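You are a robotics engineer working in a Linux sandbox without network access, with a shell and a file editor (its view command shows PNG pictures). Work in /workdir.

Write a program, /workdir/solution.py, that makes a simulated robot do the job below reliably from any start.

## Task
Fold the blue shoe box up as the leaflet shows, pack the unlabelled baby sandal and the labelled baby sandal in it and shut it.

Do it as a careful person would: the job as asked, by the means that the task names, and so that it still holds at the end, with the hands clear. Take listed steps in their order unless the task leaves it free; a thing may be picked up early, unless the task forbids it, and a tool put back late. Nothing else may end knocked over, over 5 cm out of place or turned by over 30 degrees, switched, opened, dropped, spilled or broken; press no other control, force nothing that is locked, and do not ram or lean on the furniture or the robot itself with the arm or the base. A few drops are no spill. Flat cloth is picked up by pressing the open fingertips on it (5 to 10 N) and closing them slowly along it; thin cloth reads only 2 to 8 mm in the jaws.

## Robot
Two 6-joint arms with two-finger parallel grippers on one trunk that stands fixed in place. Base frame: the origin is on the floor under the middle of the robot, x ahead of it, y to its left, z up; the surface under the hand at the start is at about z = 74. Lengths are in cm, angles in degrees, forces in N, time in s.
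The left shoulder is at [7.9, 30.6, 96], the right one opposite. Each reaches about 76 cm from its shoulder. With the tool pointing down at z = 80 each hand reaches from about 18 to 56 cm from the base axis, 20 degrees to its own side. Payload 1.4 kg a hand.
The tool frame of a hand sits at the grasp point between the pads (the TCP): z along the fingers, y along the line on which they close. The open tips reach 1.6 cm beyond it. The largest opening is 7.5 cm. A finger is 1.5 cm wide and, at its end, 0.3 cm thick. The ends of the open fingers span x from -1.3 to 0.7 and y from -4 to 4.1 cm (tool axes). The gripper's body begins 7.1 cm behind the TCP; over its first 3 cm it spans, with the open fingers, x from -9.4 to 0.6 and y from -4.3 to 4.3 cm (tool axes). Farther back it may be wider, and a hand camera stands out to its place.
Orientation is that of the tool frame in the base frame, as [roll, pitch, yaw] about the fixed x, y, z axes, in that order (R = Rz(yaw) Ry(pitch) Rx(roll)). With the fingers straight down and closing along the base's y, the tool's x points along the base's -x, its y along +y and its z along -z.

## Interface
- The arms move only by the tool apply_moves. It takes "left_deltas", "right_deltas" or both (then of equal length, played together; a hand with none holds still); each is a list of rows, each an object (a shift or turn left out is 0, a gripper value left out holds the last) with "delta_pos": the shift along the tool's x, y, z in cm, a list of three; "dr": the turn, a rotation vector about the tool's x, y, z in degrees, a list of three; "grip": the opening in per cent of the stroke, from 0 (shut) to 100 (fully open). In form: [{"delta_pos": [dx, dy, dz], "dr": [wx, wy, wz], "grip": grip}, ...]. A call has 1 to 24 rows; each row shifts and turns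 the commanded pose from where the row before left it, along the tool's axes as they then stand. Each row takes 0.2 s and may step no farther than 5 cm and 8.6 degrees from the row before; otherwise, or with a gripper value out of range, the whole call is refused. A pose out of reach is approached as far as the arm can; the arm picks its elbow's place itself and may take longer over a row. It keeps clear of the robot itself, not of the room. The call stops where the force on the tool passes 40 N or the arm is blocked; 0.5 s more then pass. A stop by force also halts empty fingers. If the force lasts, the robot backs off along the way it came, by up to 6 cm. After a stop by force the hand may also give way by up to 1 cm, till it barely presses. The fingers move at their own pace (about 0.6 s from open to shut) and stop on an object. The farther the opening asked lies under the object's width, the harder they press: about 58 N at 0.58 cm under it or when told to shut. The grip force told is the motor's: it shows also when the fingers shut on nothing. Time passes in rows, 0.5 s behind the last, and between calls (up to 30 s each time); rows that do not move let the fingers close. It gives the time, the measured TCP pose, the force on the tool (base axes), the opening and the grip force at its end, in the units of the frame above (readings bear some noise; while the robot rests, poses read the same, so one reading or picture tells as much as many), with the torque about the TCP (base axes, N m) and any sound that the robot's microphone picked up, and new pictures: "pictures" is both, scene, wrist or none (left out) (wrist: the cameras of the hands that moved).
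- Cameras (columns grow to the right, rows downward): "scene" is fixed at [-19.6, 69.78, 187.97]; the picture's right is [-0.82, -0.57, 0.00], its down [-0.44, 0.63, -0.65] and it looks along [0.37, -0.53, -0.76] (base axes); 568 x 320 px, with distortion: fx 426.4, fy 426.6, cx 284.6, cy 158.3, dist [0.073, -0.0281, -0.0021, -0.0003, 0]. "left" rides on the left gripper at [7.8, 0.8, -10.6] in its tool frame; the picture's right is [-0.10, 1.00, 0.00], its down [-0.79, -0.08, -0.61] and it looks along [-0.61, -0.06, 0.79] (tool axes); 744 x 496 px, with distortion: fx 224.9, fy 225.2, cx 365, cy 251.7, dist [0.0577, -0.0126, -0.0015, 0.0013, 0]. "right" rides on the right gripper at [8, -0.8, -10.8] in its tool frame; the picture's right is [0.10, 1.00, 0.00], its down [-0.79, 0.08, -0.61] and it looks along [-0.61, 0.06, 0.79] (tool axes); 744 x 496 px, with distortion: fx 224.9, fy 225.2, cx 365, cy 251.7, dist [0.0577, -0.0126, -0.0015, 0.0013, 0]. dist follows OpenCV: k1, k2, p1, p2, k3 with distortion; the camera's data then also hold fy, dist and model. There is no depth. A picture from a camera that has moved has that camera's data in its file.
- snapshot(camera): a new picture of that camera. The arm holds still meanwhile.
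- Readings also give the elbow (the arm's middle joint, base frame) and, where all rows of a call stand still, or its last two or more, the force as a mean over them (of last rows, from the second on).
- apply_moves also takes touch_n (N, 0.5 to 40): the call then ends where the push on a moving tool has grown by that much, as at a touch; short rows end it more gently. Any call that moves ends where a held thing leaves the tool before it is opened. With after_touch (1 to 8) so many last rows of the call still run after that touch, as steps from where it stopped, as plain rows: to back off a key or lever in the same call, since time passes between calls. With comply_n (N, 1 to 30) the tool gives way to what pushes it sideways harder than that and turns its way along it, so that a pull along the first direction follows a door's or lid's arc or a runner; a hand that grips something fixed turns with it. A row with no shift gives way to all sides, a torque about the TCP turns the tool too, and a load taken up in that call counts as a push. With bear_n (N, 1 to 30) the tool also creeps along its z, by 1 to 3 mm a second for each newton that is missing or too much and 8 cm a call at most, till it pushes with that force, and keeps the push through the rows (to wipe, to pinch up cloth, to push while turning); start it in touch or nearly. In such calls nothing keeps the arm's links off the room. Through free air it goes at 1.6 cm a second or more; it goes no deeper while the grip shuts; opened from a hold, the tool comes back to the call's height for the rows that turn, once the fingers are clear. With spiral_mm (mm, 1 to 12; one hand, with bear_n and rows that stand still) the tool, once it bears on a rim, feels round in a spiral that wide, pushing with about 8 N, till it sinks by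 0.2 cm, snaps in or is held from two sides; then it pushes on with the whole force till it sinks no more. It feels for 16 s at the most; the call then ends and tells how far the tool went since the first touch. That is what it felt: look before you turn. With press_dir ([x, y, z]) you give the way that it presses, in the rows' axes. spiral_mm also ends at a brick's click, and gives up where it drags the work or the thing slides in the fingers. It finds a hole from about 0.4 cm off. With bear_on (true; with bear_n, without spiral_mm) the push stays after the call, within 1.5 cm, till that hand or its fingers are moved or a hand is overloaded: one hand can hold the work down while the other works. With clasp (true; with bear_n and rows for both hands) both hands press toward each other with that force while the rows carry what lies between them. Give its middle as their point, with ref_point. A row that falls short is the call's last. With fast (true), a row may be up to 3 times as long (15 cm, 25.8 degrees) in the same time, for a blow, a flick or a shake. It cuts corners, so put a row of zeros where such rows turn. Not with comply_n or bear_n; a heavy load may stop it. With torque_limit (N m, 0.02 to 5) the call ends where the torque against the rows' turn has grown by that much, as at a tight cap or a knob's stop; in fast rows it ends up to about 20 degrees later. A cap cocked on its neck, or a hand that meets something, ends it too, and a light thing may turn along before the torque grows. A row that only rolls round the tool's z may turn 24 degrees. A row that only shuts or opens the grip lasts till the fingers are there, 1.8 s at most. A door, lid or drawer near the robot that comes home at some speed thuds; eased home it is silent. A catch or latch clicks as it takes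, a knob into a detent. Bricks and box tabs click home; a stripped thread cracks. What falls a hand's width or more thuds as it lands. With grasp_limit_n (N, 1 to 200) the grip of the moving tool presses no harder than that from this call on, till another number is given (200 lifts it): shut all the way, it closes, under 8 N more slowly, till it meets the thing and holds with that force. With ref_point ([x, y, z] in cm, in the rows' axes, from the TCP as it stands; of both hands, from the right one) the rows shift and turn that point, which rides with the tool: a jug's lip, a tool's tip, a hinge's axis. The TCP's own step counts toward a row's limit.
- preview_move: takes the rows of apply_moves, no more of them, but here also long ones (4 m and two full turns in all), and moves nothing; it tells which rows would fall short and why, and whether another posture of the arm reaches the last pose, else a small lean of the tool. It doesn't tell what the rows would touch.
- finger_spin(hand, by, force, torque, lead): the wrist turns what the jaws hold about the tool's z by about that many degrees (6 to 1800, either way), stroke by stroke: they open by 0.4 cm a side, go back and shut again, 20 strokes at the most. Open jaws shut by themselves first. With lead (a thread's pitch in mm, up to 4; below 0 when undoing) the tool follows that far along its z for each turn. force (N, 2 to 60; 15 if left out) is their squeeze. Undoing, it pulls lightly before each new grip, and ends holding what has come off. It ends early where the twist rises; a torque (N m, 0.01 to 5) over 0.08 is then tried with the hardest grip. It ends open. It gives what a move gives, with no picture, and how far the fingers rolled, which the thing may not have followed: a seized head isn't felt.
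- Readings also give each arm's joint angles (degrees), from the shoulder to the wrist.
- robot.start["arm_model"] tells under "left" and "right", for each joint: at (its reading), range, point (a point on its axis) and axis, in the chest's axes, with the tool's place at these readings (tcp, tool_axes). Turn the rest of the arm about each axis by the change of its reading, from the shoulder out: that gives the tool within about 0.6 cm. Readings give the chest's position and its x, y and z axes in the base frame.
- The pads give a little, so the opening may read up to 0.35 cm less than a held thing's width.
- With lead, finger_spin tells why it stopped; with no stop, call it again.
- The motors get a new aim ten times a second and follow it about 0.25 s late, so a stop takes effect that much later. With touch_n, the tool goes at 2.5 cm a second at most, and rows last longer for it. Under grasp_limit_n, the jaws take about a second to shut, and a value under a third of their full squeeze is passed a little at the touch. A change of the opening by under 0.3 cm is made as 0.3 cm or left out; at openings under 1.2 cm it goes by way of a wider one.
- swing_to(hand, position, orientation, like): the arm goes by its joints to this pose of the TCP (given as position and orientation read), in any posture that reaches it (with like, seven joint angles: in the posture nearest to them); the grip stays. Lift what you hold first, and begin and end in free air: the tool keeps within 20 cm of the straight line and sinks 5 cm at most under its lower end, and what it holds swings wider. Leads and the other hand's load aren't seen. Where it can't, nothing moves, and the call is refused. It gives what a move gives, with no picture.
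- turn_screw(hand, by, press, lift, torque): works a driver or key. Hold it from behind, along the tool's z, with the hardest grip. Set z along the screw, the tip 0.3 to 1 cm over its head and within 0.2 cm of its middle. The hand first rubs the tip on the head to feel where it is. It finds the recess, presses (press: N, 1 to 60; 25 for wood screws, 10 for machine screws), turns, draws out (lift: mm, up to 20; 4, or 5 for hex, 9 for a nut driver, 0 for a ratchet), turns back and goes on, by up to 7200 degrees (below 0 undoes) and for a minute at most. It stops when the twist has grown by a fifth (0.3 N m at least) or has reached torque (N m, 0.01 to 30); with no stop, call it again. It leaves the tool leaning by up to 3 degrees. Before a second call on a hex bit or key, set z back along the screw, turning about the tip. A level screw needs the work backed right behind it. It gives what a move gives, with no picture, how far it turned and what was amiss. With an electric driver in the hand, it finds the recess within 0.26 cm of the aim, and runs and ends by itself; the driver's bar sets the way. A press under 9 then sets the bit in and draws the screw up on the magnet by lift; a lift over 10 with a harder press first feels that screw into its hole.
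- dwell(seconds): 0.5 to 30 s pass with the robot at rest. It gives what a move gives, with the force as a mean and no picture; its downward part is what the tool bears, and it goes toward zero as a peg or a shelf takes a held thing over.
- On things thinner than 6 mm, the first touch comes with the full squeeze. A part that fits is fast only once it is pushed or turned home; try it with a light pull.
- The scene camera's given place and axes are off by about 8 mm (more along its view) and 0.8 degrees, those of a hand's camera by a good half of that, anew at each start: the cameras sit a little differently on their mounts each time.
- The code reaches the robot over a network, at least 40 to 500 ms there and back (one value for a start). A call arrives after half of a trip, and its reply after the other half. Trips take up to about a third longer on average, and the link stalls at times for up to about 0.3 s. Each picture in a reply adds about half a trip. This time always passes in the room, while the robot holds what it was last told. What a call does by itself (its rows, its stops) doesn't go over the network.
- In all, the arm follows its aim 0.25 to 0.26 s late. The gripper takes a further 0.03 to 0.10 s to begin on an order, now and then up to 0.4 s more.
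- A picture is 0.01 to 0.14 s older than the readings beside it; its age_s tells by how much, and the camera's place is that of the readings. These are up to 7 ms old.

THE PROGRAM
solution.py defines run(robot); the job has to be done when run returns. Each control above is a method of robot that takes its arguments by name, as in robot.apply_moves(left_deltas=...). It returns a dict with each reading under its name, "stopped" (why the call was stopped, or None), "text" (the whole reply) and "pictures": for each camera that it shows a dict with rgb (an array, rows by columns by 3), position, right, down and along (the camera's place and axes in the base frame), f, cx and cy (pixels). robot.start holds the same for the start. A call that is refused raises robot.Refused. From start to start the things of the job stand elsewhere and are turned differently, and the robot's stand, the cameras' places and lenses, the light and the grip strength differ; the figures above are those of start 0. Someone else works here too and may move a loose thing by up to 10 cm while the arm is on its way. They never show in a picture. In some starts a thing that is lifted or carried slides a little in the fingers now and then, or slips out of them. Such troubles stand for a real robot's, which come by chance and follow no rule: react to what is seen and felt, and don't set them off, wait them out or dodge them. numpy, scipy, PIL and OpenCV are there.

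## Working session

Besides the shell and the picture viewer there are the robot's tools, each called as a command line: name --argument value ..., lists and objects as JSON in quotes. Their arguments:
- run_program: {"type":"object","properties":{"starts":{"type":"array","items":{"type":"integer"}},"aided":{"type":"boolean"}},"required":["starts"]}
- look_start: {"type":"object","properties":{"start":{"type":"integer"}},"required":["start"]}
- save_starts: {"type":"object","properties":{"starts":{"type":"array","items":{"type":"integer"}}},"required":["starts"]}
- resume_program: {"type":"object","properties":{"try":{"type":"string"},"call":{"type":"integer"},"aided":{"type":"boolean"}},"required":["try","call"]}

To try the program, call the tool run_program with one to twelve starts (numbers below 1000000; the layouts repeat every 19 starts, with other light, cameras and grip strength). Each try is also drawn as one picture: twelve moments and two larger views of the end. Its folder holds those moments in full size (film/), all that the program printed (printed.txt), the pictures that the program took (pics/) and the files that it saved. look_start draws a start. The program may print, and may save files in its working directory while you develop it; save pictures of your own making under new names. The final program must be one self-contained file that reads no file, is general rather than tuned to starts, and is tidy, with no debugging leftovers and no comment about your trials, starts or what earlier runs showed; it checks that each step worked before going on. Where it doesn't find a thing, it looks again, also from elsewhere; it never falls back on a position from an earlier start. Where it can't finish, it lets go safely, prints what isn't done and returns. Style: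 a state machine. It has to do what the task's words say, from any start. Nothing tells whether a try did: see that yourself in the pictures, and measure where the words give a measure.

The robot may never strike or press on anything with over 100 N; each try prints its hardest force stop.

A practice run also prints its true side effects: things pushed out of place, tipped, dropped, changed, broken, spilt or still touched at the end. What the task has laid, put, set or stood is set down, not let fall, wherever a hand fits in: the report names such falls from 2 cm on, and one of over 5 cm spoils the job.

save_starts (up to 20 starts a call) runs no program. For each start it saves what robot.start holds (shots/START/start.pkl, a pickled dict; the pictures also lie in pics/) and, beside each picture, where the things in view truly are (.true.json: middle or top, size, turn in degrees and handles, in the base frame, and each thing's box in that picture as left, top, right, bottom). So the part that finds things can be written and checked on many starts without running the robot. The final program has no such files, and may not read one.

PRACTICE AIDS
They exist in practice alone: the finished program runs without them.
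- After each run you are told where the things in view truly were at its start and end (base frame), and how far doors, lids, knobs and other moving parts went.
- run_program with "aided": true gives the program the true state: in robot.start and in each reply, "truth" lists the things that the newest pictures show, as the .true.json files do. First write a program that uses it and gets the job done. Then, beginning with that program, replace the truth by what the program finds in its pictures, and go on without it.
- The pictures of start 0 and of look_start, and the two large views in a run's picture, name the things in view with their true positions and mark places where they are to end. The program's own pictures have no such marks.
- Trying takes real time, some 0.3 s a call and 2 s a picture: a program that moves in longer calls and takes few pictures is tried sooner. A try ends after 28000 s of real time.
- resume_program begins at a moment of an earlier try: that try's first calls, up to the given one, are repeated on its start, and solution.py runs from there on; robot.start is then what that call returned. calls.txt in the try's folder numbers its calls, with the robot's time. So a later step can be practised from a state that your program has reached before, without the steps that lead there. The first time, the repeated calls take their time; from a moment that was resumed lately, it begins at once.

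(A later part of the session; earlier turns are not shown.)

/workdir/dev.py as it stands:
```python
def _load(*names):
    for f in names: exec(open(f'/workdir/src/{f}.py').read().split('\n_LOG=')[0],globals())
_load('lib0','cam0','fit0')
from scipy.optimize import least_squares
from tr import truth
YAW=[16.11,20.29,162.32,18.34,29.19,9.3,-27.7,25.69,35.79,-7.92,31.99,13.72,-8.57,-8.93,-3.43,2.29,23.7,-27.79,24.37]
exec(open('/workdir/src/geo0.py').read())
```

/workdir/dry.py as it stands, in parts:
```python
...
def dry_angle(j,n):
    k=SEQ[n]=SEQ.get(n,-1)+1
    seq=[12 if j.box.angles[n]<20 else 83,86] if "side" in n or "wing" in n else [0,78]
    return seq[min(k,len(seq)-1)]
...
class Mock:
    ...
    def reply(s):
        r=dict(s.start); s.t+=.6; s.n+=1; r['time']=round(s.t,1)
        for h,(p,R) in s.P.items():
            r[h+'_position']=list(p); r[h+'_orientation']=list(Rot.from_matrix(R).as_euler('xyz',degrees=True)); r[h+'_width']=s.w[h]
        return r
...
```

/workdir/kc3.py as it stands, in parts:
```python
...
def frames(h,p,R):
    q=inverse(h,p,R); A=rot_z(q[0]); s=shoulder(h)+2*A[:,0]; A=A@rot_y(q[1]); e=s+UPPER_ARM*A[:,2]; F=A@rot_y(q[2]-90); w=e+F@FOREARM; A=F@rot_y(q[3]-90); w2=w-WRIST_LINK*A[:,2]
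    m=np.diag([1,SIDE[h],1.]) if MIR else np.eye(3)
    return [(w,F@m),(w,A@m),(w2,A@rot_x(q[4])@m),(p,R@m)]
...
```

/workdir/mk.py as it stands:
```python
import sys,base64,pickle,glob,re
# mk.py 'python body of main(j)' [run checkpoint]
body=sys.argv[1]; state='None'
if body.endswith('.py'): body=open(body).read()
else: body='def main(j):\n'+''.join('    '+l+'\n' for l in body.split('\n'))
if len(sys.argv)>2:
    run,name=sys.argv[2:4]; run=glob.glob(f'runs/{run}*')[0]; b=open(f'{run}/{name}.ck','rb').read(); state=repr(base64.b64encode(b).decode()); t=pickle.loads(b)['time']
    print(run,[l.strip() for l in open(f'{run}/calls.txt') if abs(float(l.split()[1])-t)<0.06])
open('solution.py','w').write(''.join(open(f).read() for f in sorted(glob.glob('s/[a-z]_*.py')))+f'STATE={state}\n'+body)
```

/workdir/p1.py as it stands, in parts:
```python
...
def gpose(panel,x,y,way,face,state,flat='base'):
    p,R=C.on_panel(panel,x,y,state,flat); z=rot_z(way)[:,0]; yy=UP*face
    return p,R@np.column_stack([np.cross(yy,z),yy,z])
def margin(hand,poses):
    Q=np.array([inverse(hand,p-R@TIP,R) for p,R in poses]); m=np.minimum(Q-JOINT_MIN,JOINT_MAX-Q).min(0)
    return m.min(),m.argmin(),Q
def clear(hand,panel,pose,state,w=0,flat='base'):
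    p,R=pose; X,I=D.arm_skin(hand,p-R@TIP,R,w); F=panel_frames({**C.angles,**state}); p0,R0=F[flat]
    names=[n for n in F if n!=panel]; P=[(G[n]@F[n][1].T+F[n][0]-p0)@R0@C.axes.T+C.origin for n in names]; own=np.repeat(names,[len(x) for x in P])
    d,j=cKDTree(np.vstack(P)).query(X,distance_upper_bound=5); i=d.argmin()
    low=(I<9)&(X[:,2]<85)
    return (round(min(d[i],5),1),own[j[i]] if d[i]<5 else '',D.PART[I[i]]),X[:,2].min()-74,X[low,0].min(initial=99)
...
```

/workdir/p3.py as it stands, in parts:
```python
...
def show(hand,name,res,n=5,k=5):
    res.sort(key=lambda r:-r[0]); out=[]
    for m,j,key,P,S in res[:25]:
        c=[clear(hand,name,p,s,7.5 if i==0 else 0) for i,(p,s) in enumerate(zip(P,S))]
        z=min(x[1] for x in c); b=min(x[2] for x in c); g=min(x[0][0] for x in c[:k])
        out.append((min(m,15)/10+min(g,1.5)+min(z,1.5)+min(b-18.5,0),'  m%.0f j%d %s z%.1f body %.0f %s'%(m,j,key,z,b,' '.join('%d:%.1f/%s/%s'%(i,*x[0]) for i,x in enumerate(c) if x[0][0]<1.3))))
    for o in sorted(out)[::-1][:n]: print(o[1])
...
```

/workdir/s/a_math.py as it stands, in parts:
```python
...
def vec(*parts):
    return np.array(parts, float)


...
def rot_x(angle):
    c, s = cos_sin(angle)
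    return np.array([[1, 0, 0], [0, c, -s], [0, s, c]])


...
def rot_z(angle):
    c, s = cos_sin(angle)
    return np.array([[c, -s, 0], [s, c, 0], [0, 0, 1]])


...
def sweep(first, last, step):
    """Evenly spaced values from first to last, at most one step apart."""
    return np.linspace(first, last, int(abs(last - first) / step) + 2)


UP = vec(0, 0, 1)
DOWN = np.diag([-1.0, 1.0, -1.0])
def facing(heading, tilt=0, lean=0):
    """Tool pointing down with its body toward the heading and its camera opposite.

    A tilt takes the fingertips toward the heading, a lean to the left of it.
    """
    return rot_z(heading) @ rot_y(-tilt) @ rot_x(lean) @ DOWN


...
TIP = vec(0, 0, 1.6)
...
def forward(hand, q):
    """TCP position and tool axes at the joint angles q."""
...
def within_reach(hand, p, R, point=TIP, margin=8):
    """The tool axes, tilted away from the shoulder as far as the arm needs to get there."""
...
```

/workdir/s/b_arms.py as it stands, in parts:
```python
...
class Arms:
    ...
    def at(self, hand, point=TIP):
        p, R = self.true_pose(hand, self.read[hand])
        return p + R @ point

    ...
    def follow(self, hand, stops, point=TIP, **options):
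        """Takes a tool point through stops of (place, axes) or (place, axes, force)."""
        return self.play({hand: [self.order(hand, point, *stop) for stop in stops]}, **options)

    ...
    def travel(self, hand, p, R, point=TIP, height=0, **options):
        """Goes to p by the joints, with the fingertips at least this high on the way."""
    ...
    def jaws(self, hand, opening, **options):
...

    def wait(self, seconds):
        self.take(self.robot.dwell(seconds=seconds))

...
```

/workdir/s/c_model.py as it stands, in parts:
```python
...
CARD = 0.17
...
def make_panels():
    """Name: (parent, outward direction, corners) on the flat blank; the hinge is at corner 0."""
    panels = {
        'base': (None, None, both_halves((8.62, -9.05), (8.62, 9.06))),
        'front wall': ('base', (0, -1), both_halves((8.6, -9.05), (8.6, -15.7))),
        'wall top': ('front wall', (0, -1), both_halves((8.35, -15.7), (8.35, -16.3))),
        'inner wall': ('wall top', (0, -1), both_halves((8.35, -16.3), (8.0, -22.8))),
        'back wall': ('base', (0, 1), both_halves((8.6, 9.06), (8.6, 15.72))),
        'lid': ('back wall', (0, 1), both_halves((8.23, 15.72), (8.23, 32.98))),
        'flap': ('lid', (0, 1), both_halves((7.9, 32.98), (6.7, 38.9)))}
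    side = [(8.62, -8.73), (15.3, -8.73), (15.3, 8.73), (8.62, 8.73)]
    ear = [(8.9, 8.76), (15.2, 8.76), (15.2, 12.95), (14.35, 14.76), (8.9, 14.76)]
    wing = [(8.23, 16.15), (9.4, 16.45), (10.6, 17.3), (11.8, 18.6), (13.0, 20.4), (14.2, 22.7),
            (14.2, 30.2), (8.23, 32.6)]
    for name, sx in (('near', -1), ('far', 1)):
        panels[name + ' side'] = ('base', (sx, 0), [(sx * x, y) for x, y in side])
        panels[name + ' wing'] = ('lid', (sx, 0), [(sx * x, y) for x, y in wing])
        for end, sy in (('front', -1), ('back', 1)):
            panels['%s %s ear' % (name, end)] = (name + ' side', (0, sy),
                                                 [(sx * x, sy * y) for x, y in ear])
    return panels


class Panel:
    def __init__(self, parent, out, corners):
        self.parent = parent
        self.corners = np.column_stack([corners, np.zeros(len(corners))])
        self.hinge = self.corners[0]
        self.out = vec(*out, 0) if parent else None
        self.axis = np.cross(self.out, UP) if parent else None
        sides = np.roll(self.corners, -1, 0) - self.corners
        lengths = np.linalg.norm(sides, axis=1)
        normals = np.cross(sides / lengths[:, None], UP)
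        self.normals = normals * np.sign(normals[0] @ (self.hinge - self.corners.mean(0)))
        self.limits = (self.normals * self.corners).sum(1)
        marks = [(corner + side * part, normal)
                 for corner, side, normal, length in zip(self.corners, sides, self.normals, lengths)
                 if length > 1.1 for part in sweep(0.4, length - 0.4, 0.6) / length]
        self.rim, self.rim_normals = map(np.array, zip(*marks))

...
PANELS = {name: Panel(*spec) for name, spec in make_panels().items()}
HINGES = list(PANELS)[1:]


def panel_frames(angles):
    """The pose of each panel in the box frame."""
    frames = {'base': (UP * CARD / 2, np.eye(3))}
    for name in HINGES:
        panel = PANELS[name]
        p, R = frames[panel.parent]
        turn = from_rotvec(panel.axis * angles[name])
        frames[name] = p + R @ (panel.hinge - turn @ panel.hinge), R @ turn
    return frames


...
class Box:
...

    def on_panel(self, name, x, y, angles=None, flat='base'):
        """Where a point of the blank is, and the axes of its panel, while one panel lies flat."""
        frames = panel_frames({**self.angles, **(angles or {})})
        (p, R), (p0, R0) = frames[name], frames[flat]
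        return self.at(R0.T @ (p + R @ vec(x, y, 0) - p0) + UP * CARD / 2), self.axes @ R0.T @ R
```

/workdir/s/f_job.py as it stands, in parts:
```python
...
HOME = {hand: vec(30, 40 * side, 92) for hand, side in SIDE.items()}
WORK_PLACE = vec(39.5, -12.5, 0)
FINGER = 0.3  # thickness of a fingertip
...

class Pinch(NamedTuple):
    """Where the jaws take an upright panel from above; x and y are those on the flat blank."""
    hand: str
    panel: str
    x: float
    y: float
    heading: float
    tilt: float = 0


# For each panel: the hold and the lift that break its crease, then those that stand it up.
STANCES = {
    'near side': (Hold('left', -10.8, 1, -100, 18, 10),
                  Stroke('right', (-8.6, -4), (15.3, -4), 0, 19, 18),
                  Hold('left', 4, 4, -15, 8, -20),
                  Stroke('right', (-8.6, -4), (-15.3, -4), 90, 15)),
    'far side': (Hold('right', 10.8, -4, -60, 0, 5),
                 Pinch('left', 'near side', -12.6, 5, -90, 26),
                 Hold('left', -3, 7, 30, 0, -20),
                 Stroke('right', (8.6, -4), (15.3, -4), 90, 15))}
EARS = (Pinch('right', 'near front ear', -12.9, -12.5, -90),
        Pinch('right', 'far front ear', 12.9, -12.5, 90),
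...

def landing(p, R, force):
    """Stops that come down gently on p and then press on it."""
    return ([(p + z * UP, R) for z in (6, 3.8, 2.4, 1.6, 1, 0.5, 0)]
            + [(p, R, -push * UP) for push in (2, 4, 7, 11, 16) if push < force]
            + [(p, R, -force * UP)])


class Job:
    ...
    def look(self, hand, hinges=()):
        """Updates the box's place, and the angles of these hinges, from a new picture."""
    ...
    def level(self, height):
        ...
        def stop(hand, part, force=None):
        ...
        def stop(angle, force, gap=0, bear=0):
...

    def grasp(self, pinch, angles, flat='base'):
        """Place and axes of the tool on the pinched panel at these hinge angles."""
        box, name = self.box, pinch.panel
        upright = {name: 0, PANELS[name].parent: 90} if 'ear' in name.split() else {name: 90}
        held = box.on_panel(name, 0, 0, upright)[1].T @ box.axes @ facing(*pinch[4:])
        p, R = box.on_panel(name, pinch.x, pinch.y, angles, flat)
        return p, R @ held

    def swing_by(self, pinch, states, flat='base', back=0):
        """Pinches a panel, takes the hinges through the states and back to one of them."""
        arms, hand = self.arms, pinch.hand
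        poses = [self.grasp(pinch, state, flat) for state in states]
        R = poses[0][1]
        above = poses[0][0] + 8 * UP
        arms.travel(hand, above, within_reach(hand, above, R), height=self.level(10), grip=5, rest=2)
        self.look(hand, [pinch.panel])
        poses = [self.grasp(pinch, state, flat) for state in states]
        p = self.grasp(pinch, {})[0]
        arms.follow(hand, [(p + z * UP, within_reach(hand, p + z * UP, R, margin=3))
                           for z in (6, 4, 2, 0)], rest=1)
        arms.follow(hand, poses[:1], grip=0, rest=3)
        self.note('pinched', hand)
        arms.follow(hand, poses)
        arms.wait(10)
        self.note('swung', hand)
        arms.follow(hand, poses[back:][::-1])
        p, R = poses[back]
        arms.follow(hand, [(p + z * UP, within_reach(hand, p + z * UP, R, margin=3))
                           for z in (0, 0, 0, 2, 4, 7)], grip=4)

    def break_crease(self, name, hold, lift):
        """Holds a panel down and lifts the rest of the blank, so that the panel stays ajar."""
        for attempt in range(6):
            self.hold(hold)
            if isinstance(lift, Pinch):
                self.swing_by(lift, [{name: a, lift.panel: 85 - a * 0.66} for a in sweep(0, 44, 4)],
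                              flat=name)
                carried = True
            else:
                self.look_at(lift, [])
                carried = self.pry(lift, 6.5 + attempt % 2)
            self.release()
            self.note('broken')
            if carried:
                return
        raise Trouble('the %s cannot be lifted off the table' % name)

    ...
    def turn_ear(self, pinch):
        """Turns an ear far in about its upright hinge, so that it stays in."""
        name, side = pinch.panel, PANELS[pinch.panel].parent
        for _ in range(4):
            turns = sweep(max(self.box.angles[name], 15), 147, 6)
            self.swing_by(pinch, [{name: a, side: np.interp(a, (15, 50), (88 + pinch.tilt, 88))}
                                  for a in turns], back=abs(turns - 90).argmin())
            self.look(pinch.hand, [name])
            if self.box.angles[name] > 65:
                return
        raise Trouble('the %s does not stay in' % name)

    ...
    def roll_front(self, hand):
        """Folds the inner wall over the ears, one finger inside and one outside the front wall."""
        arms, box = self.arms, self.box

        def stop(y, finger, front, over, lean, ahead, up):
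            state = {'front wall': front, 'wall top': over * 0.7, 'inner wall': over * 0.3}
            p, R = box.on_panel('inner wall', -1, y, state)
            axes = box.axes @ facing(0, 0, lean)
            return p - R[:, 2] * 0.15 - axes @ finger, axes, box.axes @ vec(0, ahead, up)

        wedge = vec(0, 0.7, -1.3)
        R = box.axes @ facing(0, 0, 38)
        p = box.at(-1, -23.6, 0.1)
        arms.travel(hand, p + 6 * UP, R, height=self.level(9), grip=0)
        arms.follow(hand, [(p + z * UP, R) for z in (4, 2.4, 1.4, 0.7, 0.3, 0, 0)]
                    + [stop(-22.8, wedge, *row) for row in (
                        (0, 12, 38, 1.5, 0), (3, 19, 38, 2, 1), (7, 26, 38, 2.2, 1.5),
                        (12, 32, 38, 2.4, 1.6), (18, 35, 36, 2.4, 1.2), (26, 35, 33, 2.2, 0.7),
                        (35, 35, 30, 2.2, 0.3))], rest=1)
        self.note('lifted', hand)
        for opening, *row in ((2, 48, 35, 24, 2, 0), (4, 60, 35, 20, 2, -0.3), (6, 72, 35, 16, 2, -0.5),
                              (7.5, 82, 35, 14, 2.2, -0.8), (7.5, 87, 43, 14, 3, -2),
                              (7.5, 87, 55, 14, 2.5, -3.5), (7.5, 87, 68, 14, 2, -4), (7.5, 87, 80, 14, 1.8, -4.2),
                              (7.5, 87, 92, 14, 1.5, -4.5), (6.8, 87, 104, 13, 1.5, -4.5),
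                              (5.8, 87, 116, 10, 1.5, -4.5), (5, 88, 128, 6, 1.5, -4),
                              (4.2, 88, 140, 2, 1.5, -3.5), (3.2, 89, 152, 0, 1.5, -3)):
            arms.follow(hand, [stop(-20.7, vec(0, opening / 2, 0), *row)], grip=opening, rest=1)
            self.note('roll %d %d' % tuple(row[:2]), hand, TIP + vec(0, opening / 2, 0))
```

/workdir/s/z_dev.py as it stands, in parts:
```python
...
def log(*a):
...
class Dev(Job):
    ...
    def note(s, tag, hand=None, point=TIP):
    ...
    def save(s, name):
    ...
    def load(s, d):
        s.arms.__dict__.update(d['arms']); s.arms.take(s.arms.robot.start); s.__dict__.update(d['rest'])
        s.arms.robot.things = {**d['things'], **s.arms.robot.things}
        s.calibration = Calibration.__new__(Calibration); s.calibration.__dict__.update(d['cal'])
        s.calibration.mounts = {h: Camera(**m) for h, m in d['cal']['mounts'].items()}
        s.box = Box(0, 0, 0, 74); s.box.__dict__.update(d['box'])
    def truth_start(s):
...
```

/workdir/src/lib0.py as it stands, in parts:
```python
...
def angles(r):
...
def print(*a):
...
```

```bash
cd /workdir && python3 - <<'E'
s=open('s/f_job.py').read()
def sub(a,b,new):
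    global s
    i=s.index(a); k=s.index(b,i) if b else len(s); s=s[:i]+new+s[k:]
sub('class Pinch(','# For each panel','''class Pinch(NamedTuple):
    """Where the jaws take a panel, and which way the fingers point, on the flat blank.

    With face 1 the tool's y points up from the blank, with face -1 down.
    """
    hand: str
    panel: str
    x: float
    y: float
    way: float
    face: int

    @property
    def axes(self):
        y, z = UP * self.face, rot_z(self.way)[:, 0]
        return np.column_stack([np.cross(y, z), y, z])


''')
s=s.replace("Pinch('left', 'near side', -12.6, 5, -90, 26)","Pinch('left', 'near side', -12.6, 5, -26, 1)")
sub('EARS = (','\n\ndef landing','''EARS = (Pinch('right', 'near front ear', -12.9, -12.5, 0, 1),
        Pinch('right', 'far front ear', 12.9, -12.5, 180, 1),
        Pinch('right', 'far back ear', 12.9, 12.5, 190, -1),
        Pinch('right', 'near back ear', -12.9, 12.5, 0, -1))
WINGS = (Pinch('left', 'far wing', 12.2, 28.8, -105, -1),
         Pinch('left', 'near wing', -12.2, 28.8, -75, 1))
FLAP = Pinch('left', 'flap', -2.5, 36.1, -60, -1)
''')
sub('    def grasp(','    def break_crease','''    def grasp(self, pinch, angles, flat='base'):
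        """Place and axes of the tool on the pinched panel at these hinge angles."""
        p, R = self.box.on_panel(pinch.panel, pinch.x, pinch.y, angles, flat)
        return p, R @ pinch.axes

    def backed(self, hand, p, R, *distances):
        """Stops at these distances behind a pose of the fingertips."""
        places = [p - R[:, 2] * distance for distance in distances]
        return [(place, within_reach(hand, place, R, margin=3)) for place in places]

    def swing_by(self, pinch, states, flat='base', back=0, clear=8, seconds=10):
        """Pinches a panel, takes the hinges through the states and back to one of them."""
        arms, hand = self.arms, pinch.hand
        arms.travel(hand, *self.backed(hand, *self.grasp(pinch, states[0], flat), clear)[0],
                    height=self.level(10), grip=5, rest=2)
        self.look(hand, [pinch.panel])
        poses = [self.grasp(pinch, state, flat) for state in states]
        arms.follow(hand, self.backed(hand, self.grasp(pinch, {})[0], poses[0][1],
                                      *sweep(clear - 2, 0, 2)), rest=1)
        arms.follow(hand, poses[:1], grip=0, rest=3)
        self.note('pinched', hand)
        arms.follow(hand, poses)
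        arms.wait(seconds)
        self.note('swung', hand)
        arms.follow(hand, poses[back:][::-1])
        arms.follow(hand, self.backed(hand, *poses[back], 0, 0, 0, *sweep(2, clear - 1, 3)), grip=4)
        self.box.angles.update(states[back])

''')
s=s.replace('''            turns = sweep(max(self.box.angles[name], 15), 147, 6)
            self.swing_by(pinch, [{name: a, side: np.interp(a, (15, 50), (88 + pinch.tilt, 88))}
''','''            turns = sweep(max(self.box.angles[name], 15), 147, 6)
            self.swing_by(pinch, [{name: a, side: np.interp(a, (15, 50), (88 + pinch.way % 90, 88))}
''')
sub("        for opening, *row in ((2, 48",None,'''        rows = ((2, 48, 35, 24, 2, 0), (4, 60, 35, 20, 2, -0.3), (6, 72, 35, 16, 2, -0.5),
                (7.5, 82, 35, 14, 2.2, -0.8), (7.5, 87, 43, 14, 3, -2), (7.5, 87, 55, 14, 2.5, -3.5),
                (7.5, 87, 68, 14, 2, -4), (7.5, 87, 80, 14, 1.8, -4.2), (7.5, 87, 92, 14, 1.5, -4.5),
                (6.8, 87, 104, 13, 1.5, -4.5), (5.8, 87, 116, 10, 1.5, -4.5), (5, 88, 128, 6, 1.5, -4),
                (4.2, 88, 140, 2, 1.5, -3.5), (3.2, 89, 152, 0, 1.5, -3))
        for opening, *row in rows:
            arms.follow(hand, [stop(-20.7, vec(0, opening / 2, 0), *row)], grip=opening, rest=1)
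            self.note('roll %d %d' % tuple(row[:2]), hand, TIP + vec(0, opening / 2, 0))

    def lock_front(self, hand):
        """Pinches the inner wall while the palm presses on its top; gives the clicks heard."""
        arms, box, clicks = self.arms, self.box, 0
        for opening, limit, *rows in (
                (3, 200, (-1, 3, 0, 1), (-5.5, 3.5, -20, 0)),
                (1.5, 200, (-5.5, 3.5, -20, 0), (-5.5, 3.5, -20, 0), (-5.5, 2.7, -20, 0),
                 (-5.5, 2, -20, 2), (-5.5, 1.7, -20, 8), (-5.5, 1.7, -20, 14)),
                (0, 40, (-5.5, 1.7, -20, 14)), (0, 6, (-5.5, 1.7, -20, 24)),
                (2, 200, (-5.5, 1.7, -20, 24)),
                (3, 200, (-5.5, 1.7, -20, 10), (-5.5, 3, -20, 0))):
            arms.follow(hand, [(box.at(x, -8.75, z), box.axes @ facing(0, tilt),
                                box.axes @ vec(0, 1.5, -press)) for x, z, tilt, press in rows],
                        grip=opening, grasp_limit_n=limit, rest=3)
            clicks += arms.reply.get('heard', '').count('click')
            self.note('lock', hand)
        return clicks

    # ------------------------------------------------------------ the lid

    def on_front(self, height=3.3, tip=0):
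        """The right hand's pose on the front wall, with the tray tipped about that wall's foot."""
        box, turn = self.box, rot_x(tip)
        return (box.at(vec(0, -9.05, 0) + turn @ vec(0, 0.3, height)), box.axes @ turn @ facing(0))

    def take_front(self):
        arms = self.arms
        arms.travel('right', *self.on_front(11), height=self.level(10), grip=5, rest=2)
        self.look('right')
        arms.follow('right', [self.on_front(z) for z in (9, 7, 5, 3.3)], rest=1)
        arms.jaws('right', 0)
        self.bear_on_front()

    def bear_on_front(self):
        self.arms.follow('right', [(*self.on_front(), -UP * push) for push in (2, 5, 8)], rest=1)

    def turn_tray(self, x, y, yaw, tip=0):
        """Slides the tray to a place by its front wall."""
        box, stops = self.box, [(*self.on_front(), -UP)]
        start = np.r_[box.origin[:2], box.yaw]
        for part in sweep(0, 1, 1 / max(abs(vec(x, y, yaw) - start) / vec(2, 2, 4))):
            box.origin[0], box.origin[1], box.yaw = start + (vec(x, y, yaw) - start) * part
            stops.append(self.on_front(tip=tip * part))
        self.arms.follow('right', stops, rest=2)
        self.note('turned', 'right')

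    def raise_back(self):
        """Tips the tray so that the flap can be taken, and swings the back wall up by it."""
        arms, box = self.arms, self.box
        self.turn_tray(39.5, -12.5, -6, 20)
        poses = [self.grasp(FLAP, {'back wall': a}) for a in sweep(26, 92, 6)]
        arms.travel('left', *self.backed('left', *poses[0], 8)[0], height=self.level(14), grip=7.5)
        arms.follow('left', self.backed('left', *poses[0], 6, 4, 2, 0, -1), rest=1)
        self.note('forked', 'left')
        arms.follow('right', [self.on_front(tip=tip) for tip in sweep(20, 0, 4)])
        self.bear_on_front()
        self.note('lowered', 'right')
        arms.follow('left', poses[:1], rest=1)
        arms.jaws('left', 0)
        arms.follow('left', poses)
        arms.wait(5)
        self.note('back up', 'left')
        arms.follow('left', poses[5:][::-1])
        arms.follow('left', self.backed('left', *poses[5], 0, 0, 0, 3, 6, 8), grip=7.5)
        box.angles['back wall'] = 52
        self.note('back left', 'left')

    def fold_wings(self):
        self.arms.travel('left', BEHIND_LID, DOWN)
        self.turn_tray(41, -15, 20)
        self.bear_on_front()
        for pinch in WINGS:
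            turns = sweep(0, 147, 6)
            self.swing_by(pinch, [{pinch.panel: a} for a in turns], back=abs(turns - 87).argmin(),
                          clear=10)
            self.look('left', [pinch.panel])
            self.arms.travel('left', BEHIND_LID, DOWN)

    def fold_flap(self):
        self.turn_tray(39.5, -12.5, -20)
        self.bear_on_front()
        turns, rest = sweep(0, 120, 6), self.box.angles['back wall']
        self.swing_by(FLAP, [{'flap': a, 'back wall': rest - a / 7} for a in turns],
                      back=abs(turns - 66).argmin(), seconds=3)
        self.look('left', ['flap'])
''')
s=s.replace("WORK_PLACE =","BEHIND_LID = vec(30, 34, 100)\nWORK_PLACE =")
open('s/f_job.py','w').write(s)
E
cat > m2.py <<'E'
def main(j):
    j.box.angles.update({k: 90 for k in HINGES if 'side' in k or 'ear' in k.split() or k in ('front wall', 'wall top', 'inner wall')})
    j.take_front(); j.raise_back(); j.save('back')
    j.fold_wings(); j.save('wings')
    j.fold_flap(); j.note('end'); j.save('flap')
E
sed -i 's/seq=\[12 if j.box.angles\[n\]<20 else 83,86\] if "side" in n or "wing" in n else \[0,78\]/seq=[12 if j.box.angles[n]<20 else 83,86] if "side" in n else [0,70] if n=="flap" else [0,85]/' dry.py
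python3 mk.py m2.py 051 latched && python3 dry.py 15
```

```text
runs/051_start15 ['201 509.9 s apply_moves']
swing_by:943 < fold_wings:1135 | card 0.7 ('left', 'plate')
swing_by:943 < fold_wings:1135 | card 0.1 ('left', 'plate')
swing_by:946 < fold_wings:1135 | card 0.2 ('left', 'plate')
swing_by:943 < fold_wings:1135 | card 0.7 ('left', 'plate')
swing_by:943 < fold_wings:1135 | card 0.1 ('left', 'plate')
swing_by:946 < fold_wings:1135 | card 0.2 ('left', 'plate')
swing_by:941 < fold_flap:1144 | card 1.1 ('left', 'f1up')
swing_by:943 < fold_flap:1144 | card 0.1 ('left', 'f2up')
swing_by:946 < fold_flap:1144 | card 0.1 ('left', 'f2up')
swing_by:947 < fold_flap:1144 | card 0.4 ('left', 'f1up')
dry ok 46 calls 125 s
```

resume_program --try "051_start15" --call 201 --aided true

```text
start 15: the program ran to its end; ended at 586 s after 30 calls; force stops 0; side effects: bx box front is still touched; bx box inner is still touched; picture: runs/052_start15/film.png
truly, at the start (base frame, cm): blue shoe box middle [36.0, -11.9, 74.1], turned 2.0 degrees; unlabelled baby sandal middle [31.0, 37.4, 76.6], turned -78.0 degrees; blue shoe box inside top [36.0, -11.7, 74.2], turned 2.0 degrees; labelled baby sandal middle [30.4, -47.1, 76.6], turned 114.0 degrees; folded child t-shirt middle [35.1, 60.8, 79.1], turned -90.0 degrees; blue shoe box lid flap middle [34.5, 23.9, 74.1], turned to 0.0 degrees (shut 90.0, open 0.0); folded child t-shirt middle [35.3, 61.5, 77.1], turned -89.0 degrees; folded child t-shirt middle [34.1, 60.9, 75.0], turned -91.0 degrees; tape dispenser middle [-7.0, -73.0, 99.6], turned -160.0 degrees; blue shoe box lid middle [35.0, 12.5, 74.1], turned to -0.0 degrees (shut 90.0, open 0.0); blue shoe box left lid wing middle [24.1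, 12.4, 74.1], turned to -0.0 degrees (shut 90.0, open 0.0); blue shoe box inner wall middle [36.8, -31.4, 74.1], turned to -0.0 degrees (shut 90.0, open 0.0); blue shoe box left front ear middle [24.5, -24.1, 74.1], turned to -0.0 degrees (shut 90.0, open 0.0); blue shoe box wall top middle [36.6, -27.9, 74.1], turned to -0.0 degrees (shut 90.0, open 0.0); blue shoe box right lid wing middle [45.8, 13.3, 74.1], turned to 0.0 degrees (shut 90.0, open 0.0); blue shoe box front wall middle [36.5, -24.3, 74.1], turned to -0.0 degrees (shut 90.0, open 0.0)
truly, at the end (base frame, cm): blue shoe box middle [40.7, -14.2, 74.1], turned 18.0 degrees; unlabelled baby sandal middle [31.0, 37.4, 76.6], turned -78.0 degrees; blue shoe box inside top [40.6, -14.0, 74.2], turned 18.0 degrees; labelled baby sandal middle [30.4, -47.1, 76.6], turned 114.0 degrees; blue shoe box inner wall middle [43.3, -22.2, 77.5], turned to 91.1 degrees (shut 90.0, open 0.0); blue shoe box front wall middle [43.5, -22.8, 77.5], turned to 90.3 degrees (shut 90.0, open 0.0); blue shoe box wall top middle [43.4, -22.5, 80.8], turned to 89.3 degrees (shut 90.0, open 0.0); blue shoe box right front ear middle [48.8, -20.7, 77.5], turned to 89.9 degrees (shut 90.0, open 0.0); blue shoe box left front ear middle [38.0, -24.3, 77.5], turned to 89.9 degrees (shut 90.0, open 0.0); blue shoe box right side middle [48.9, -11.5, 77.5], turned to 89.2 degrees (shut 90.0, open 0.0); blue shoe box left side middle [32.4, -16.9, 77.5], turned to 89.2 degrees (shut 90.0, open 0.0); blue shoe box right back ear middle [43.3, -4.0, 77.5], turned to 87.9 degrees (shut 90.0, open 0.0); blue shoe box left back ear middle [32.4, -7.5, 77.5], turned to 86.5 degrees (shut 90.0, open 0.0); blue shoe box back wall middle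 [36.8, -2.5, 74.9], turned to 12.9 degrees (shut 90.0, open 0.0); blue shoe box lid flap middle [29.7, 19.3, 79.6], turned to 0.9 degrees (shut 90.0, open 0.0); leaflet middle [70.5, -8.8, 87.3], turned -92.0 degrees
truly, parts that move: blue shoe box lid flap turns from 90 (shut) to 0 (open) degrees: 0 at the start, -4.5 to 2.1 on the way, 0.9 at the end; blue shoe box lid turns from 90 (shut) to 0 (open) degrees: -0 at the start, -4.8 to 12.3 on the way, -1.7 at the end; blue shoe box left lid wing turns from 90 (shut) to 0 (open) degrees: -0 at the start, -0 to 1 on the way, 0.9 at the end; blue shoe box inner wall turns from 90 (shut) to 0 (open) degrees: -0 at the start, -0 to 108 on the way, 91.1 at the end; blue shoe box left front ear turns from 90 (shut) to 0 (open) degrees: -0 at the start, -0 to 90.5 on the way, 89.9 at the end; blue shoe box wall top turns from 90 (shut) to 0 (open) degrees: -0 at the start, -0 to 89.8 on the way, 89.3 at the end; blue shoe box right lid wing turns from 90 (shut) to 0 (open) degrees: 0 at the start, -0.4 to 144.2 on the way, 85.8 at the end; blue shoe box front wall turns from 90 (shut) to 0 (open) degrees: -0 at the start, -0 to 90.4 on the way, 90.3 at the end
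```

```bash
cd /workdir && cat lg.sh; ./lg.sh '##|!!|CHECK|look' 260 | sed -E 's/ (IW|WT|FW|NS|FS|NFE|FFE)=(88|89|90)//g' | cut -c1-170 | head -50
```

```text
#!/bin/bash
d=$(ls -dt runs/*/ | head -1); echo $d; date +%T; grep -E "${1:-.}" $d/log.txt | cut -c1-${2:-260}
runs/052_start15/
04:41:16
look 28 r 512.1 (342, 0.87) off (-0.4 -1.0 -1.9) box (38.7 -13.1 -1.5) err (0.6 -0.5 0.5)  | dA FS=3
## turned 519.9 tip (0.3 -9.9 3.6) lag (-0.3 0.0 -0.4) w 0.7 (38.7 -12.7 -6.0 18.0) IW=92 BW=-4 NBE=86 FBE=88
## forked 524.7 tip (-1.7 32.6 11.8) lag (-0.3 -0.1 -0.2) w 7.5 (38.7 -12.7 -6.0 18.0) IW=92 BW=-4 NBE=86 FBE=88
## lowered 528.5 tip (0.1 -8.8 3.5) lag (-0.4 -0.3 -1.6) w 0.7 (38.8 -12.2 -6.0 0.0) L=10 IW=92 BW=-4 NBE=86 FBE=88
## back up 540.6 tip (-1.9 8.4 27.2) lag (-0.6 -0.3 -0.1) w 0.16 (38.7 -12.1 -6.0 0.0) L=9 IW=91 BW=84 NBE=86 FBE=89
## back left 545.4 tip (-6.3 29.3 27.0) lag (-0.2 -0.0 0.4) w 7.5 (38.8 -12.1 -6.0 0.0) L=-2 IW=91 BW=22 NBE=87 FBE=88
CHECKPOINT back 545.4
## turned 550.5 tip (0.2 -8.5 3.5) lag (-0.2 -0.3 -0.2) w 0.7 (40.5 -14.2 19.0 0.0) L=-2 IW=91 BW=23 NBE=87 FBE=88
look 29 l 554.5 (246, 1.05) off (0.6 -0.5 0.1) box (39.6 -14.2 18.8) err (-0.9 0.0 -0.2)  | dA NFE=-4 NS=3
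## pinched 559.5 tip (12.3 27.6 6.9) lag (-0.1 -0.1 0.3) w 0.16 (40.5 -14.2 19.0 0.0) L=-5 IW=91 BW=26 NBE=87 FBE=88
## swung 577.0 tip (4.9 27.0 9.2) lag (-0.0 -0.3 0.1) w 0.16 (40.7 -14.1 17.0 0.0) L=7 IW=91 FWi=144 BW=13 NBE=86 FBE=88
look 30 l 582.4 (374, 0.72) off (0.3 -1.1 1.2) box (40.4 -14.1 19.1) err (-0.3 0.1 1.1) FWi=88 | dA FWi=2 NS=-3
!! EXC self.grasp(pinch, states[0], flat), clear)[0],
```

```bash
cd /workdir && cat > p5.py <<'E'
exec(open('p3.py').read().split('for x,y,yaw in')[0])
for x,y,yaw in ((39.5,-12.5,0),(42,-20,0),(44,-20,10),(44,-25,10),(46,-25,20),(44,-28,20),(48,-20,20)):
    C.origin[:2]=x,y; C.yaw=yaw; C.angles.update({'near wing':0,'far wing':0})
    for name,sx in (('near wing',-1),('far wing',1)):
        res=[]; print(x,y,yaw,name)
        for way in range(-100,-29,10):
            for b1 in (30,40,50,60):
                W=way if sx<0 else 180-way
                S=[{'back wall':b,name:a} for b,a in ((18,0),((18+b1)/2,30),(b1,60),(b1,90),(b1,120),(b1,147))]
                P=[gpose(name,sx*12.2,28.8,W,-sx,s) for s in S]; p,R=P[0]
                m,k,Q=margin('left',P+[(p-7*R[:,2],R)])
                if m>-3: res.append((m,k,(way,b1),P,S))
        show('left',name,res,2,-1)
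E
python3 p5.py
```

```text
39.5 -12.5 0 near wing
39.5 -12.5 0 far wing
42 -20 0 near wing
42 -20 0 far wing
  m-2 j2 (-90, 40) z2.3 body 43 0:1.0/flap/cam 1:1.1/flap/cam 4:0.8/flap/plate 5:0.0/flap/plate
  m-2 j2 (-90, 30) z2.3 body 43 0:1.0/flap/cam 1:1.1/flap/cam 4:0.8/flap/plate 5:0.0/flap/plate
44 -20 10 near wing
44 -20 10 far wing
  m15 j3 (-80, 40) z1.9 body 40 5:0.1/flap/plate
  m15 j3 (-80, 30) z1.9 body 40 5:0.1/flap/plate
44 -25 10 near wing
44 -25 10 far wing
  m16 j4 (-80, 40) z1.9 body 40 5:0.1/flap/plate
  m16 j4 (-80, 30) z1.9 body 40 5:0.1/flap/plate
46 -25 20 near wing
  m6 j3 (-50, 40) z0.1 body 3 5:1.0/flap/plate
  m6 j3 (-50, 30) z0.1 body 3 5:1.0/flap/plate
46 -25 20 far wing
  m18 j4 (-80, 40) z1.9 body 34 5:0.1/flap/plate
  m18 j4 (-80, 30) z1.9 body 34 5:0.1/flap/plate
44 -28 20 near wing
  m5 j3 (-60, 40) z0.7 body 2 5:0.5/flap/plate
  m5 j3 (-60, 30) z0.7 body 2 5:0.5/flap/plate
44 -28 20 far wing
  m20 j4 (-80, 40) z1.9 body 32 5:0.1/flap/plate
  m20 j4 (-80, 30) z1.9 body 32 5:0.1/flap/plate
48 -20 20 near wing
  m2 j3 (-40, 30) z-0.6 body 5 
48 -20 20 far wing
  m16 j4 (-80, 40) z1.9 body 36 5:0.1/flap/plate
  m16 j4 (-80, 30) z1.9 body 36 5:0.1/flap/plate
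```

```bash
cd /workdir && python3 - <<'E'
s=open('s/c_model.py').read()
s=s.replace("'base': (None, None, both_halves","'base': (None, (0, 1), both_halves")
s=s.replace("""        self.out = vec(*out, 0) if parent else None
        self.axis = np.cross(self.out, UP) if parent else None
""","""        self.axis = np.cross(vec(*out, 0), UP)
""")
s=s.replace('''    """Name: (parent, outward direction, corners) on the flat blank; the hinge is at corner 0."""
''','''    """Name: (parent, outward direction, corners) on the flat blank; the hinge is at corner 0.

    The base's hinge is the edge on which the tray tips forward.
    """
''')
s=s.replace("HINGES = list(PANELS)[1:]","HINGES = list(PANELS)\nON_TABLE = UP * CARD / 2, np.eye(3)")
s=s.replace("""    frames = {'base': (UP * CARD / 2, np.eye(3))}
    for name in HINGES:
        panel = PANELS[name]
        p, R = frames[panel.parent]
""","""    frames = {}
    for name, panel in PANELS.items():
        p, R = frames.get(panel.parent, ON_TABLE)
""")
s=s.replace("angles=None, flat='base')","angles=None, flat=None)").replace("frames[name], frames[flat]","frames[name], frames.get(flat, ON_TABLE)")
open('s/c_model.py','w').write(s)
s=open('s/f_job.py').read().replace("flat='base'","flat=None"); open('s/f_job.py','w').write(s)
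s=open('p1.py').read().replace("flat='base'","flat=None").replace("p0,R0=F[flat]","p0,R0=F.get(flat,ON_TABLE)"); open('p1.py','w').write(s)
E
grep -n "\.out\b" s/*.py | grep -v "self.out\|stroke.out"; cat > p5.py <<'E'
exec(open('p3.py').read().split('for x,y,yaw in')[0])
for x,y,yaw,tip in ((41,-15,20,20),(41,-15,20,30),(42,-18,25,20),(42,-18,25,30),(41,-15,10,30),(41,-12,15,30),(43,-18,35,30)):
    C.origin[:2]=x,y; C.yaw=yaw; C.angles.update({'near wing':0,'far wing':0,'base':tip})
    p,R=gpose('front wall',0,-12.4,90,1,{}); print(x,y,yaw,tip,'right',margin('right',[(p,R)])[:2])
    for name,sx in (('near wing',-1),('far wing',1)):
        res=[]
        for way in range(-100,-29,10):
            for b0,b1 in ((25,25),(25,35),(25,15)):
                W=way if sx<0 else 180-way
                S=[{'back wall':b,name:a} for b,a in ((b0,0),((b0+b1)/2,30),(b1,60),(b1,90),(b1,120),(b1,147))]
                P=[gpose(name,sx*12.2,28.8,W,-sx,s) for s in S]; p,R=P[0]
                m,k,Q=margin('left',P+[(p-9*R[:,2],R)])
                if m>-3: res.append((m,k,(name,way,b1),P,S))
        show('left',name,res,2,-1)
E
python3 p5.py
```

```text
41 -15 20 20 right (np.float64(30.02128471539575), np.int64(3))
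  m33 j2 ('near wing', -60, 15) z16.9 body 99 5:0.5/flap/plate
  m30 j2 ('near wing', -70, 25) z17.2 body 99 5:0.2/flap/plate
  m15 j3 ('far wing', -80, 25) z17.3 body 99 5:0.1/flap/plate
  m15 j3 ('far wing', -80, 15) z17.3 body 99 5:0.1/flap/plate
41 -15 20 30 right (np.float64(22.48856138913476), np.int64(3))
  m31 j3 ('near wing', -80, 15) z22.9 body 99 5:0.2/flap/plate
  m27 j3 ('near wing', -70, 15) z22.8 body 99 5:0.2/flap/plate
  m11 j3 ('far wing', -90, 25) z23.0 body 99 0:1.1/flap/cam 1:1.1/flap/cam 4:0.8/flap/plate 5:0.0/flap/plate
  m11 j3 ('far wing', -90, 15) z23.0 body 99 0:1.1/flap/cam 1:1.1/flap/cam 4:0.8/flap/plate 5:0.0/flap/plate
42 -18 25 20 right (np.float64(22.072643647434575), np.int64(3))
  m42 j2 ('near wing', -70, 15) z17.2 body 99 5:0.2/flap/plate
  m38 j2 ('near wing', -80, 25) z17.3 body 99 5:0.2/flap/plate
  m28 j3 ('far wing', -80, 25) z17.3 body 99 5:0.1/flap/plate
  m28 j3 ('far wing', -80, 15) z17.3 body 99 5:0.1/flap/plate
42 -18 25 30 right (np.float64(10.822694667974943), np.int64(3))
  m31 j3 ('near wing', -80, 15) z22.9 body 99 5:0.2/flap/plate
  m27 j3 ('near wing', -70, 15) z22.8 body 99 5:0.2/flap/plate
  m19 j3 ('far wing', -90, 25) z23.0 body 99 0:1.1/flap/cam 1:1.1/flap/cam 4:0.8/flap/plate 5:0.0/flap/plate
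  m19 j3 ('far wing', -90, 15) z23.0 body 99 0:1.1/flap/cam 1:1.1/flap/cam 4:0.8/flap/plate 5:0.0/flap/plate
41 -15 10 30 right (np.float64(33.70017935609184), np.int64(3))
  m17 j3 ('near wing', -70, 15) z22.8 body 99 5:0.2/flap/plate
  m14 j5 ('near wing', -80, 25) z22.9 body 99 5:0.2/flap/plate
  m13 j5 ('far wing', -100, 25) z22.9 body 99 0:0.2/flap/cam 1:1.1/flap/cam 4:0.1/flap/plate 5:0.1/flap/plate
  m9 j5 ('far wing', -100, 15) z22.6 body 99 0:0.2/flap/cam 1:1.1/flap/cam 4:0.2/flap/plate 5:0.1/flap/plate
41 -12 15 30 right (np.float64(30.922410189863413), np.int64(3))
  m22 j3 ('near wing', -70, 15) z22.8 body 99 5:0.2/flap/plate
  m21 j5 ('near wing', -80, 15) z22.9 body 99 5:0.2/flap/plate
  m16 j5 ('far wing', -100, 25) z22.9 body 99 0:0.2/flap/cam 1:1.1/flap/cam 4:0.1/flap/plate 5:0.1/flap/plate
  m12 j5 ('far wing', -100, 15) z22.6 body 99 0:0.2/flap/cam 1:1.1/flap/cam 4:0.2/flap/plate 5:0.1/flap/plate
43 -18 35 30 right (np.float64(-12.0), np.int64(2))
  m25 j3 ('near wing', -80, 15) z22.9 body 99 5:0.2/flap/plate
  m18 j3 ('near wing', -80, 25) z22.9 body 99 5:0.2/flap/plate
  m19 j3 ('far wing', -80, 15) z22.9 body 99 5:0.1/flap/plate
  m15 j3 ('far wing', -80, 25) z22.9 body 99 5:0.1/flap/plate
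```

```bash
cd /workdir && python3 - <<'E'
s=open('s/f_job.py').read()
def sub(a,b,new):
    global s
    i=s.index(a); k=s.index(b,i) if b else len(s); s=s[:i]+new+s[k:]
s=s.replace("FLAP = Pinch(","FRONT = Pinch('right', 'front wall', 0, -12.4, 90, 1)\nFLAP = Pinch(")
sub('    def on_front(',None,'''    def on_front(self):
        p, R = self.grasp(FRONT, {'front wall': 90})
        return p + R[:, 1] * 0.3, R

    def take_front(self):
        arms = self.arms
        arms.travel('right', *self.backed('right', *self.on_front(), 8)[0], height=self.level(10),
                    grip=5, rest=2)
        self.look('right')
        arms.follow('right', self.backed('right', *self.on_front(), 6, 4, 2, 0), rest=1)
        arms.jaws('right', 0)

    def leave_front(self):
        pose = self.on_front()
        self.arms.follow('right', [pose] + self.backed('right', *pose, 0, 0, 0, 3, 6, 8), grip=4)

    def turn_tray(self, x, y, yaw, tip=0):
        """Slides the tray to a place by its front wall, tips it forward and bears on it."""
        box, stops = self.box, [(*self.on_front(), -UP)]
        start, goal = np.r_[box.origin[:2], box.yaw, box.angles['base']], vec(x, y, yaw, tip)
        for part in sweep(0, 1, 1 / max(*abs(goal - start) / vec(2, 2, 4, 4), 1)):
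            *box.origin[:2], box.yaw, box.angles['base'] = start + (goal - start) * part
            stops.append(self.on_front())
        self.arms.follow('right', stops + [(*stops[-1], -UP * push) for push in (2, 5, 8)], rest=1)
        self.note('turned', 'right')

    def raise_back(self):
        """Tips the tray so that the flap can be taken, and swings the back wall up by it."""
        arms, box = self.arms, self.box
        self.turn_tray(39.5, -12.5, -6, 20)
        poses = [self.grasp(FLAP, {'base': 0, 'back wall': a}) for a in sweep(26, 98, 6)]
        arms.travel('left', *self.backed('left', *poses[0], 8)[0], height=self.level(14), grip=7.5)
        arms.follow('left', self.backed('left', *poses[0], 6, 4, 2, 0, -1), rest=1)
        self.turn_tray(39.5, -12.5, -6)
        arms.follow('left', poses[:1], grip=0, rest=3)
        arms.follow('left', poses)
        arms.wait(10)
        self.note('back up', 'left')
        arms.follow('left', poses[2:][::-1])
        self.note('back down', 'left')
        arms.follow('left', self.backed('left', *poses[2], 0, 0, 0, 3, 6, 8), grip=3)
        box.angles['back wall'] = 25
        self.look('left', ['back wall'])
        self.note('back left', 'left')

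    def fold_wings(self):
        self.arms.travel('left', BEHIND_LID, DOWN)
        self.turn_tray(41.5, -17, 22, 20)
        for pinch in WINGS:
            turns = sweep(0, 147, 6)
            self.swing_by(pinch, [{pinch.panel: a} for a in turns], back=abs(turns - 87).argmin(),
                          clear=10)
            self.look('left', [pinch.panel])
            self.arms.travel('left', BEHIND_LID, DOWN)

    def fold_flap(self):
        self.turn_tray(39.5, -12.5, -20)
        states = [{'flap': 0, 'back wall': a} for a in sweep(self.box.angles['back wall'], 50, 6)]
        states += [{'flap': a, 'back wall': 50 - a / 7} for a in sweep(0, 120, 6)]
        self.swing_by(FLAP, states, back=-9, seconds=3)
        self.look('left', ['flap'])
''')
open('s/f_job.py','w').write(s)
s=open('s/z_dev.py').read().replace("s.box.__dict__.update(d['box'])","s.box.__dict__.update(d['box']); s.box.angles.setdefault('base', 0)"); open('s/z_dev.py','w').write(s)
s=open('dry.py').read().replace('[0,70] if n=="flap"','[25] if n=="back wall" else [0,70] if n=="flap"'); open('dry.py','w').write(s)
E
sed -i "s/j.note('end'); j.save('flap')/j.leave_front(); j.note('end'); j.save('flap')/" m2.py
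cat > lg.sh <<'E'
#!/bin/bash
d=$(ls -dt runs/*/ | head -1); echo $d; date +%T; grep -E "${1:-.}" $d/log.txt | sed -E 's/ (IW|WT|FW|NS|FS|NFE|FFE|NBE|FBE)=(8[6-9]|9[0-2])\b//g' | cut -c1-${2:-200} | head -${3:-60}
E
python3 mk.py m2.py 051 latched && python3 dry.py 15
```

```text
runs/051_start15 ['201 509.9 s apply_moves']
raise_back:1117 | card 0.7 ('left', 'f2up')
tion.py", line 1244, in main
    j.take_front(); j.raise_back(); j.save('back')
                    ~~~~~~~~~~~~^^
  File "/workdir/solution.py", line 1120, in raise_back
    arms.follow('left', poses)
    ~~~~~~~~~~~^^^^^^^^^^^^^^^
  File "/workdir/solution.py", line 269, in follow
    return self.play({hand: [self.order(hand, point, *stop) for stop in stops]}, **options)
                             ~~~~~~~~~~^^^^^^^^^^^^^^^^^^^^
  File "/workdir/dry.py", line 18, in noforce
    o=Pose(order(s,hand,point,p,R,force*np.array([1,1,0]) if os.environ.get('SLIP') and force is not None else None))
           ~~~~~^^^^^^^^^^^^^^^^^^^^^^^^^^^^^^^^^^^^^^^^^^^^^^^^^^^^^^^^^^^^^^^^^^^^^^^^^^^^^^^^^^^^^^^^^^^^^^^^^^^^
  File "/workdir/solution.py", line 226, in order
    raise Trouble('the %s hand cannot reach %s' % (self.real(hand), p.round()))
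Trouble: the left hand cannot reach [ 38.  -7. 101.]
```

```bash
cd /workdir && sed -i "s/{'base': 0, 'back wall': a}) for a in sweep(26, 98, 6)\]/{'base': 0, 'back wall': a, 'lid': a \/ 12, 'flap': -a \/ 12})\n                 for a in sweep(24, 90, 6)]/" s/f_job.py && python3 mk.py m2.py 051 latched && python3 dry.py 15
```

```text
runs/051_start15 ['201 509.9 s apply_moves']
raise_back:1118 | card 0.3 ('left', 'f2up')
swing_by:946 < fold_wings:1136 | card 0.7 ('left', 'plate')
swing_by:946 < fold_wings:1136 | card 0.1 ('left', 'plate')
swing_by:949 < fold_wings:1136 | card 0.2 ('left', 'plate')
swing_by:946 < fold_wings:1136 | card 0.7 ('left', 'plate')
swing_by:946 < fold_wings:1136 | card 0.1 ('left', 'plate')
swing_by:949 < fold_wings:1136 | card 0.2 ('left', 'plate')
swing_by:944 < fold_flap:1145 | card 1.1 ('left', 'f1up')
swing_by:946 < fold_flap:1145 | card 1.1 ('left', 'f1up')
dry ok 43 calls 132 s
```

resume_program --try "051_start15" --call 201 --aided true

```text
start 15: the program ran to its end; ended at 654 s after 50 calls; force stops 0; side effects: none; picture: runs/053_start15/film.png
truly, at the start (base frame, cm): blue shoe box middle [36.0, -11.9, 74.1], turned 2.0 degrees; unlabelled baby sandal middle [31.0, 37.4, 76.6], turned -78.0 degrees; blue shoe box inside top [36.0, -11.7, 74.2], turned 2.0 degrees; labelled baby sandal middle [30.4, -47.1, 76.6], turned 114.0 degrees; folded child t-shirt middle [35.1, 60.8, 79.1], turned -90.0 degrees; blue shoe box lid flap middle [34.5, 23.9, 74.1], turned to 0.0 degrees (shut 90.0, open 0.0); folded child t-shirt middle [35.3, 61.5, 77.1], turned -89.0 degrees; folded child t-shirt middle [34.1, 60.9, 75.0], turned -91.0 degrees; tape dispenser middle [-7.0, -73.0, 99.6], turned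 -160.0 degrees; blue shoe box lid middle [35.0, 12.5, 74.1], turned to -0.0 degrees (shut 90.0, open 0.0); blue shoe box left lid wing middle [24.1, 12.4, 74.1], turned to -0.0 degrees (shut 90.0, open 0.0); blue shoe box inner wall middle [36.8, -31.4, 74.1], turned to -0.0 degrees (shut 90.0, open 0.0); blue shoe box left front ear middle [24.5, -24.1, 74.1], turned to -0.0 degrees (shut 90.0, open 0.0); blue shoe box wall top middle [36.6, -27.9, 74.1], turned to -0.0 degrees (shut 90.0, open 0.0); blue shoe box right lid wing middle [45.8, 13.3, 74.1], turned to 0.0 degrees (shut 90.0, open 0.0); blue shoe box front wall middle [36.5, -24.3, 74.1], turned to -0.0 degrees (shut 90.0, open 0.0)
truly, at the end (base frame, cm): blue shoe box middle [38.9, -12.2, 74.1], turned -20.0 degrees; unlabelled baby sandal middle [31.0, 37.4, 76.6], turned -78.0 degrees; blue shoe box inside top [39.0, -12.0, 74.2], turned -20.0 degrees; labelled baby sandal middle [30.4, -47.1, 76.6], turned 114.0 degrees; blue shoe box wall top middle [35.9, -20.4, 80.8], turned to 87.7 degrees (shut 90.0, open 0.0); blue shoe box inner wall middle [36.0, -20.1, 77.5], turned to 91.6 degrees (shut 90.0, open 0.0); blue shoe box front wall middle [35.8, -20.7, 77.5], turned to 89.6 degrees (shut 90.0, open 0.0); blue shoe box left front ear middle [30.5, -18.5, 77.5], turned to 89.6 degrees (shut 90.0, open 0.0); blue shoe box right front ear middle [41.3, -22.4, 77.5], turned to 89.6 degrees (shut 90.0, open 0.0); blue shoe box lid flap middle [49.3, 16.4, 87.5], turned to 67.3 degrees (shut 90.0, open 0.0); blue shoe box left lid wing middle [38.6, 11.4, 83.4], turned to 86.4 degrees (shut 90.0, open 0.0); blue shoe box left side middle [30.8, -9.2, 77.5], turned to 89.2 degrees (shut 90.0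, open 0.0); blue shoe box right side middle [47.1, -15.1, 77.5], turned to 89.2 degrees (shut 90.0, open 0.0); blue shoe box lid middle [46.7, 9.2, 80.9], turned to -1.1 degrees (shut 90.0, open 0.0); blue shoe box left back ear middle [36.6, -1.8, 77.5], turned to 86.6 degrees (shut 90.0, open 0.0); blue shoe box right back ear middle [47.3, -5.8, 77.5], turned to 87.8 degrees (shut 90.0, open 0.0)
truly, parts that move: blue shoe box lid flap turns from 90 (shut) to 0 (open) degrees: 0 at the start, -5.8 to 118.3 on the way, 67.3 at the end; blue shoe box lid turns from 90 (shut) to 0 (open) degrees: -0 at the start, -7.1 to 12.2 on the way, -1.1 at the end; blue shoe box left lid wing turns from 90 (shut) to 0 (open) degrees: -0 at the start, -0 to 145.3 on the way, 86.4 at the end; blue shoe box inner wall turns from 90 (shut) to 0 (open) degrees: -0 at the start, -0 to 91.9 on the way, 91.6 at the end; blue shoe box left front ear turns from 90 (shut) to 0 (open) degrees: -0 at the start, -0 to 89.9 on the way, 89.6 at the end; blue shoe box wall top turns from 90 (shut) to 0 (open) degrees: -0 at the start, -0 to 89.6 on the way, 87.7 at the end; blue shoe box right lid wing turns from 90 (shut) to 0 (open) degrees: 0 at the start, -0.1 to 145.1 on the way, 86.2 at the end; blue shoe box front wall turns from 90 (shut) to 0 (open) degrees: -0 at the start, -0 to 90.3 on the way, 89.6 at the end
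```

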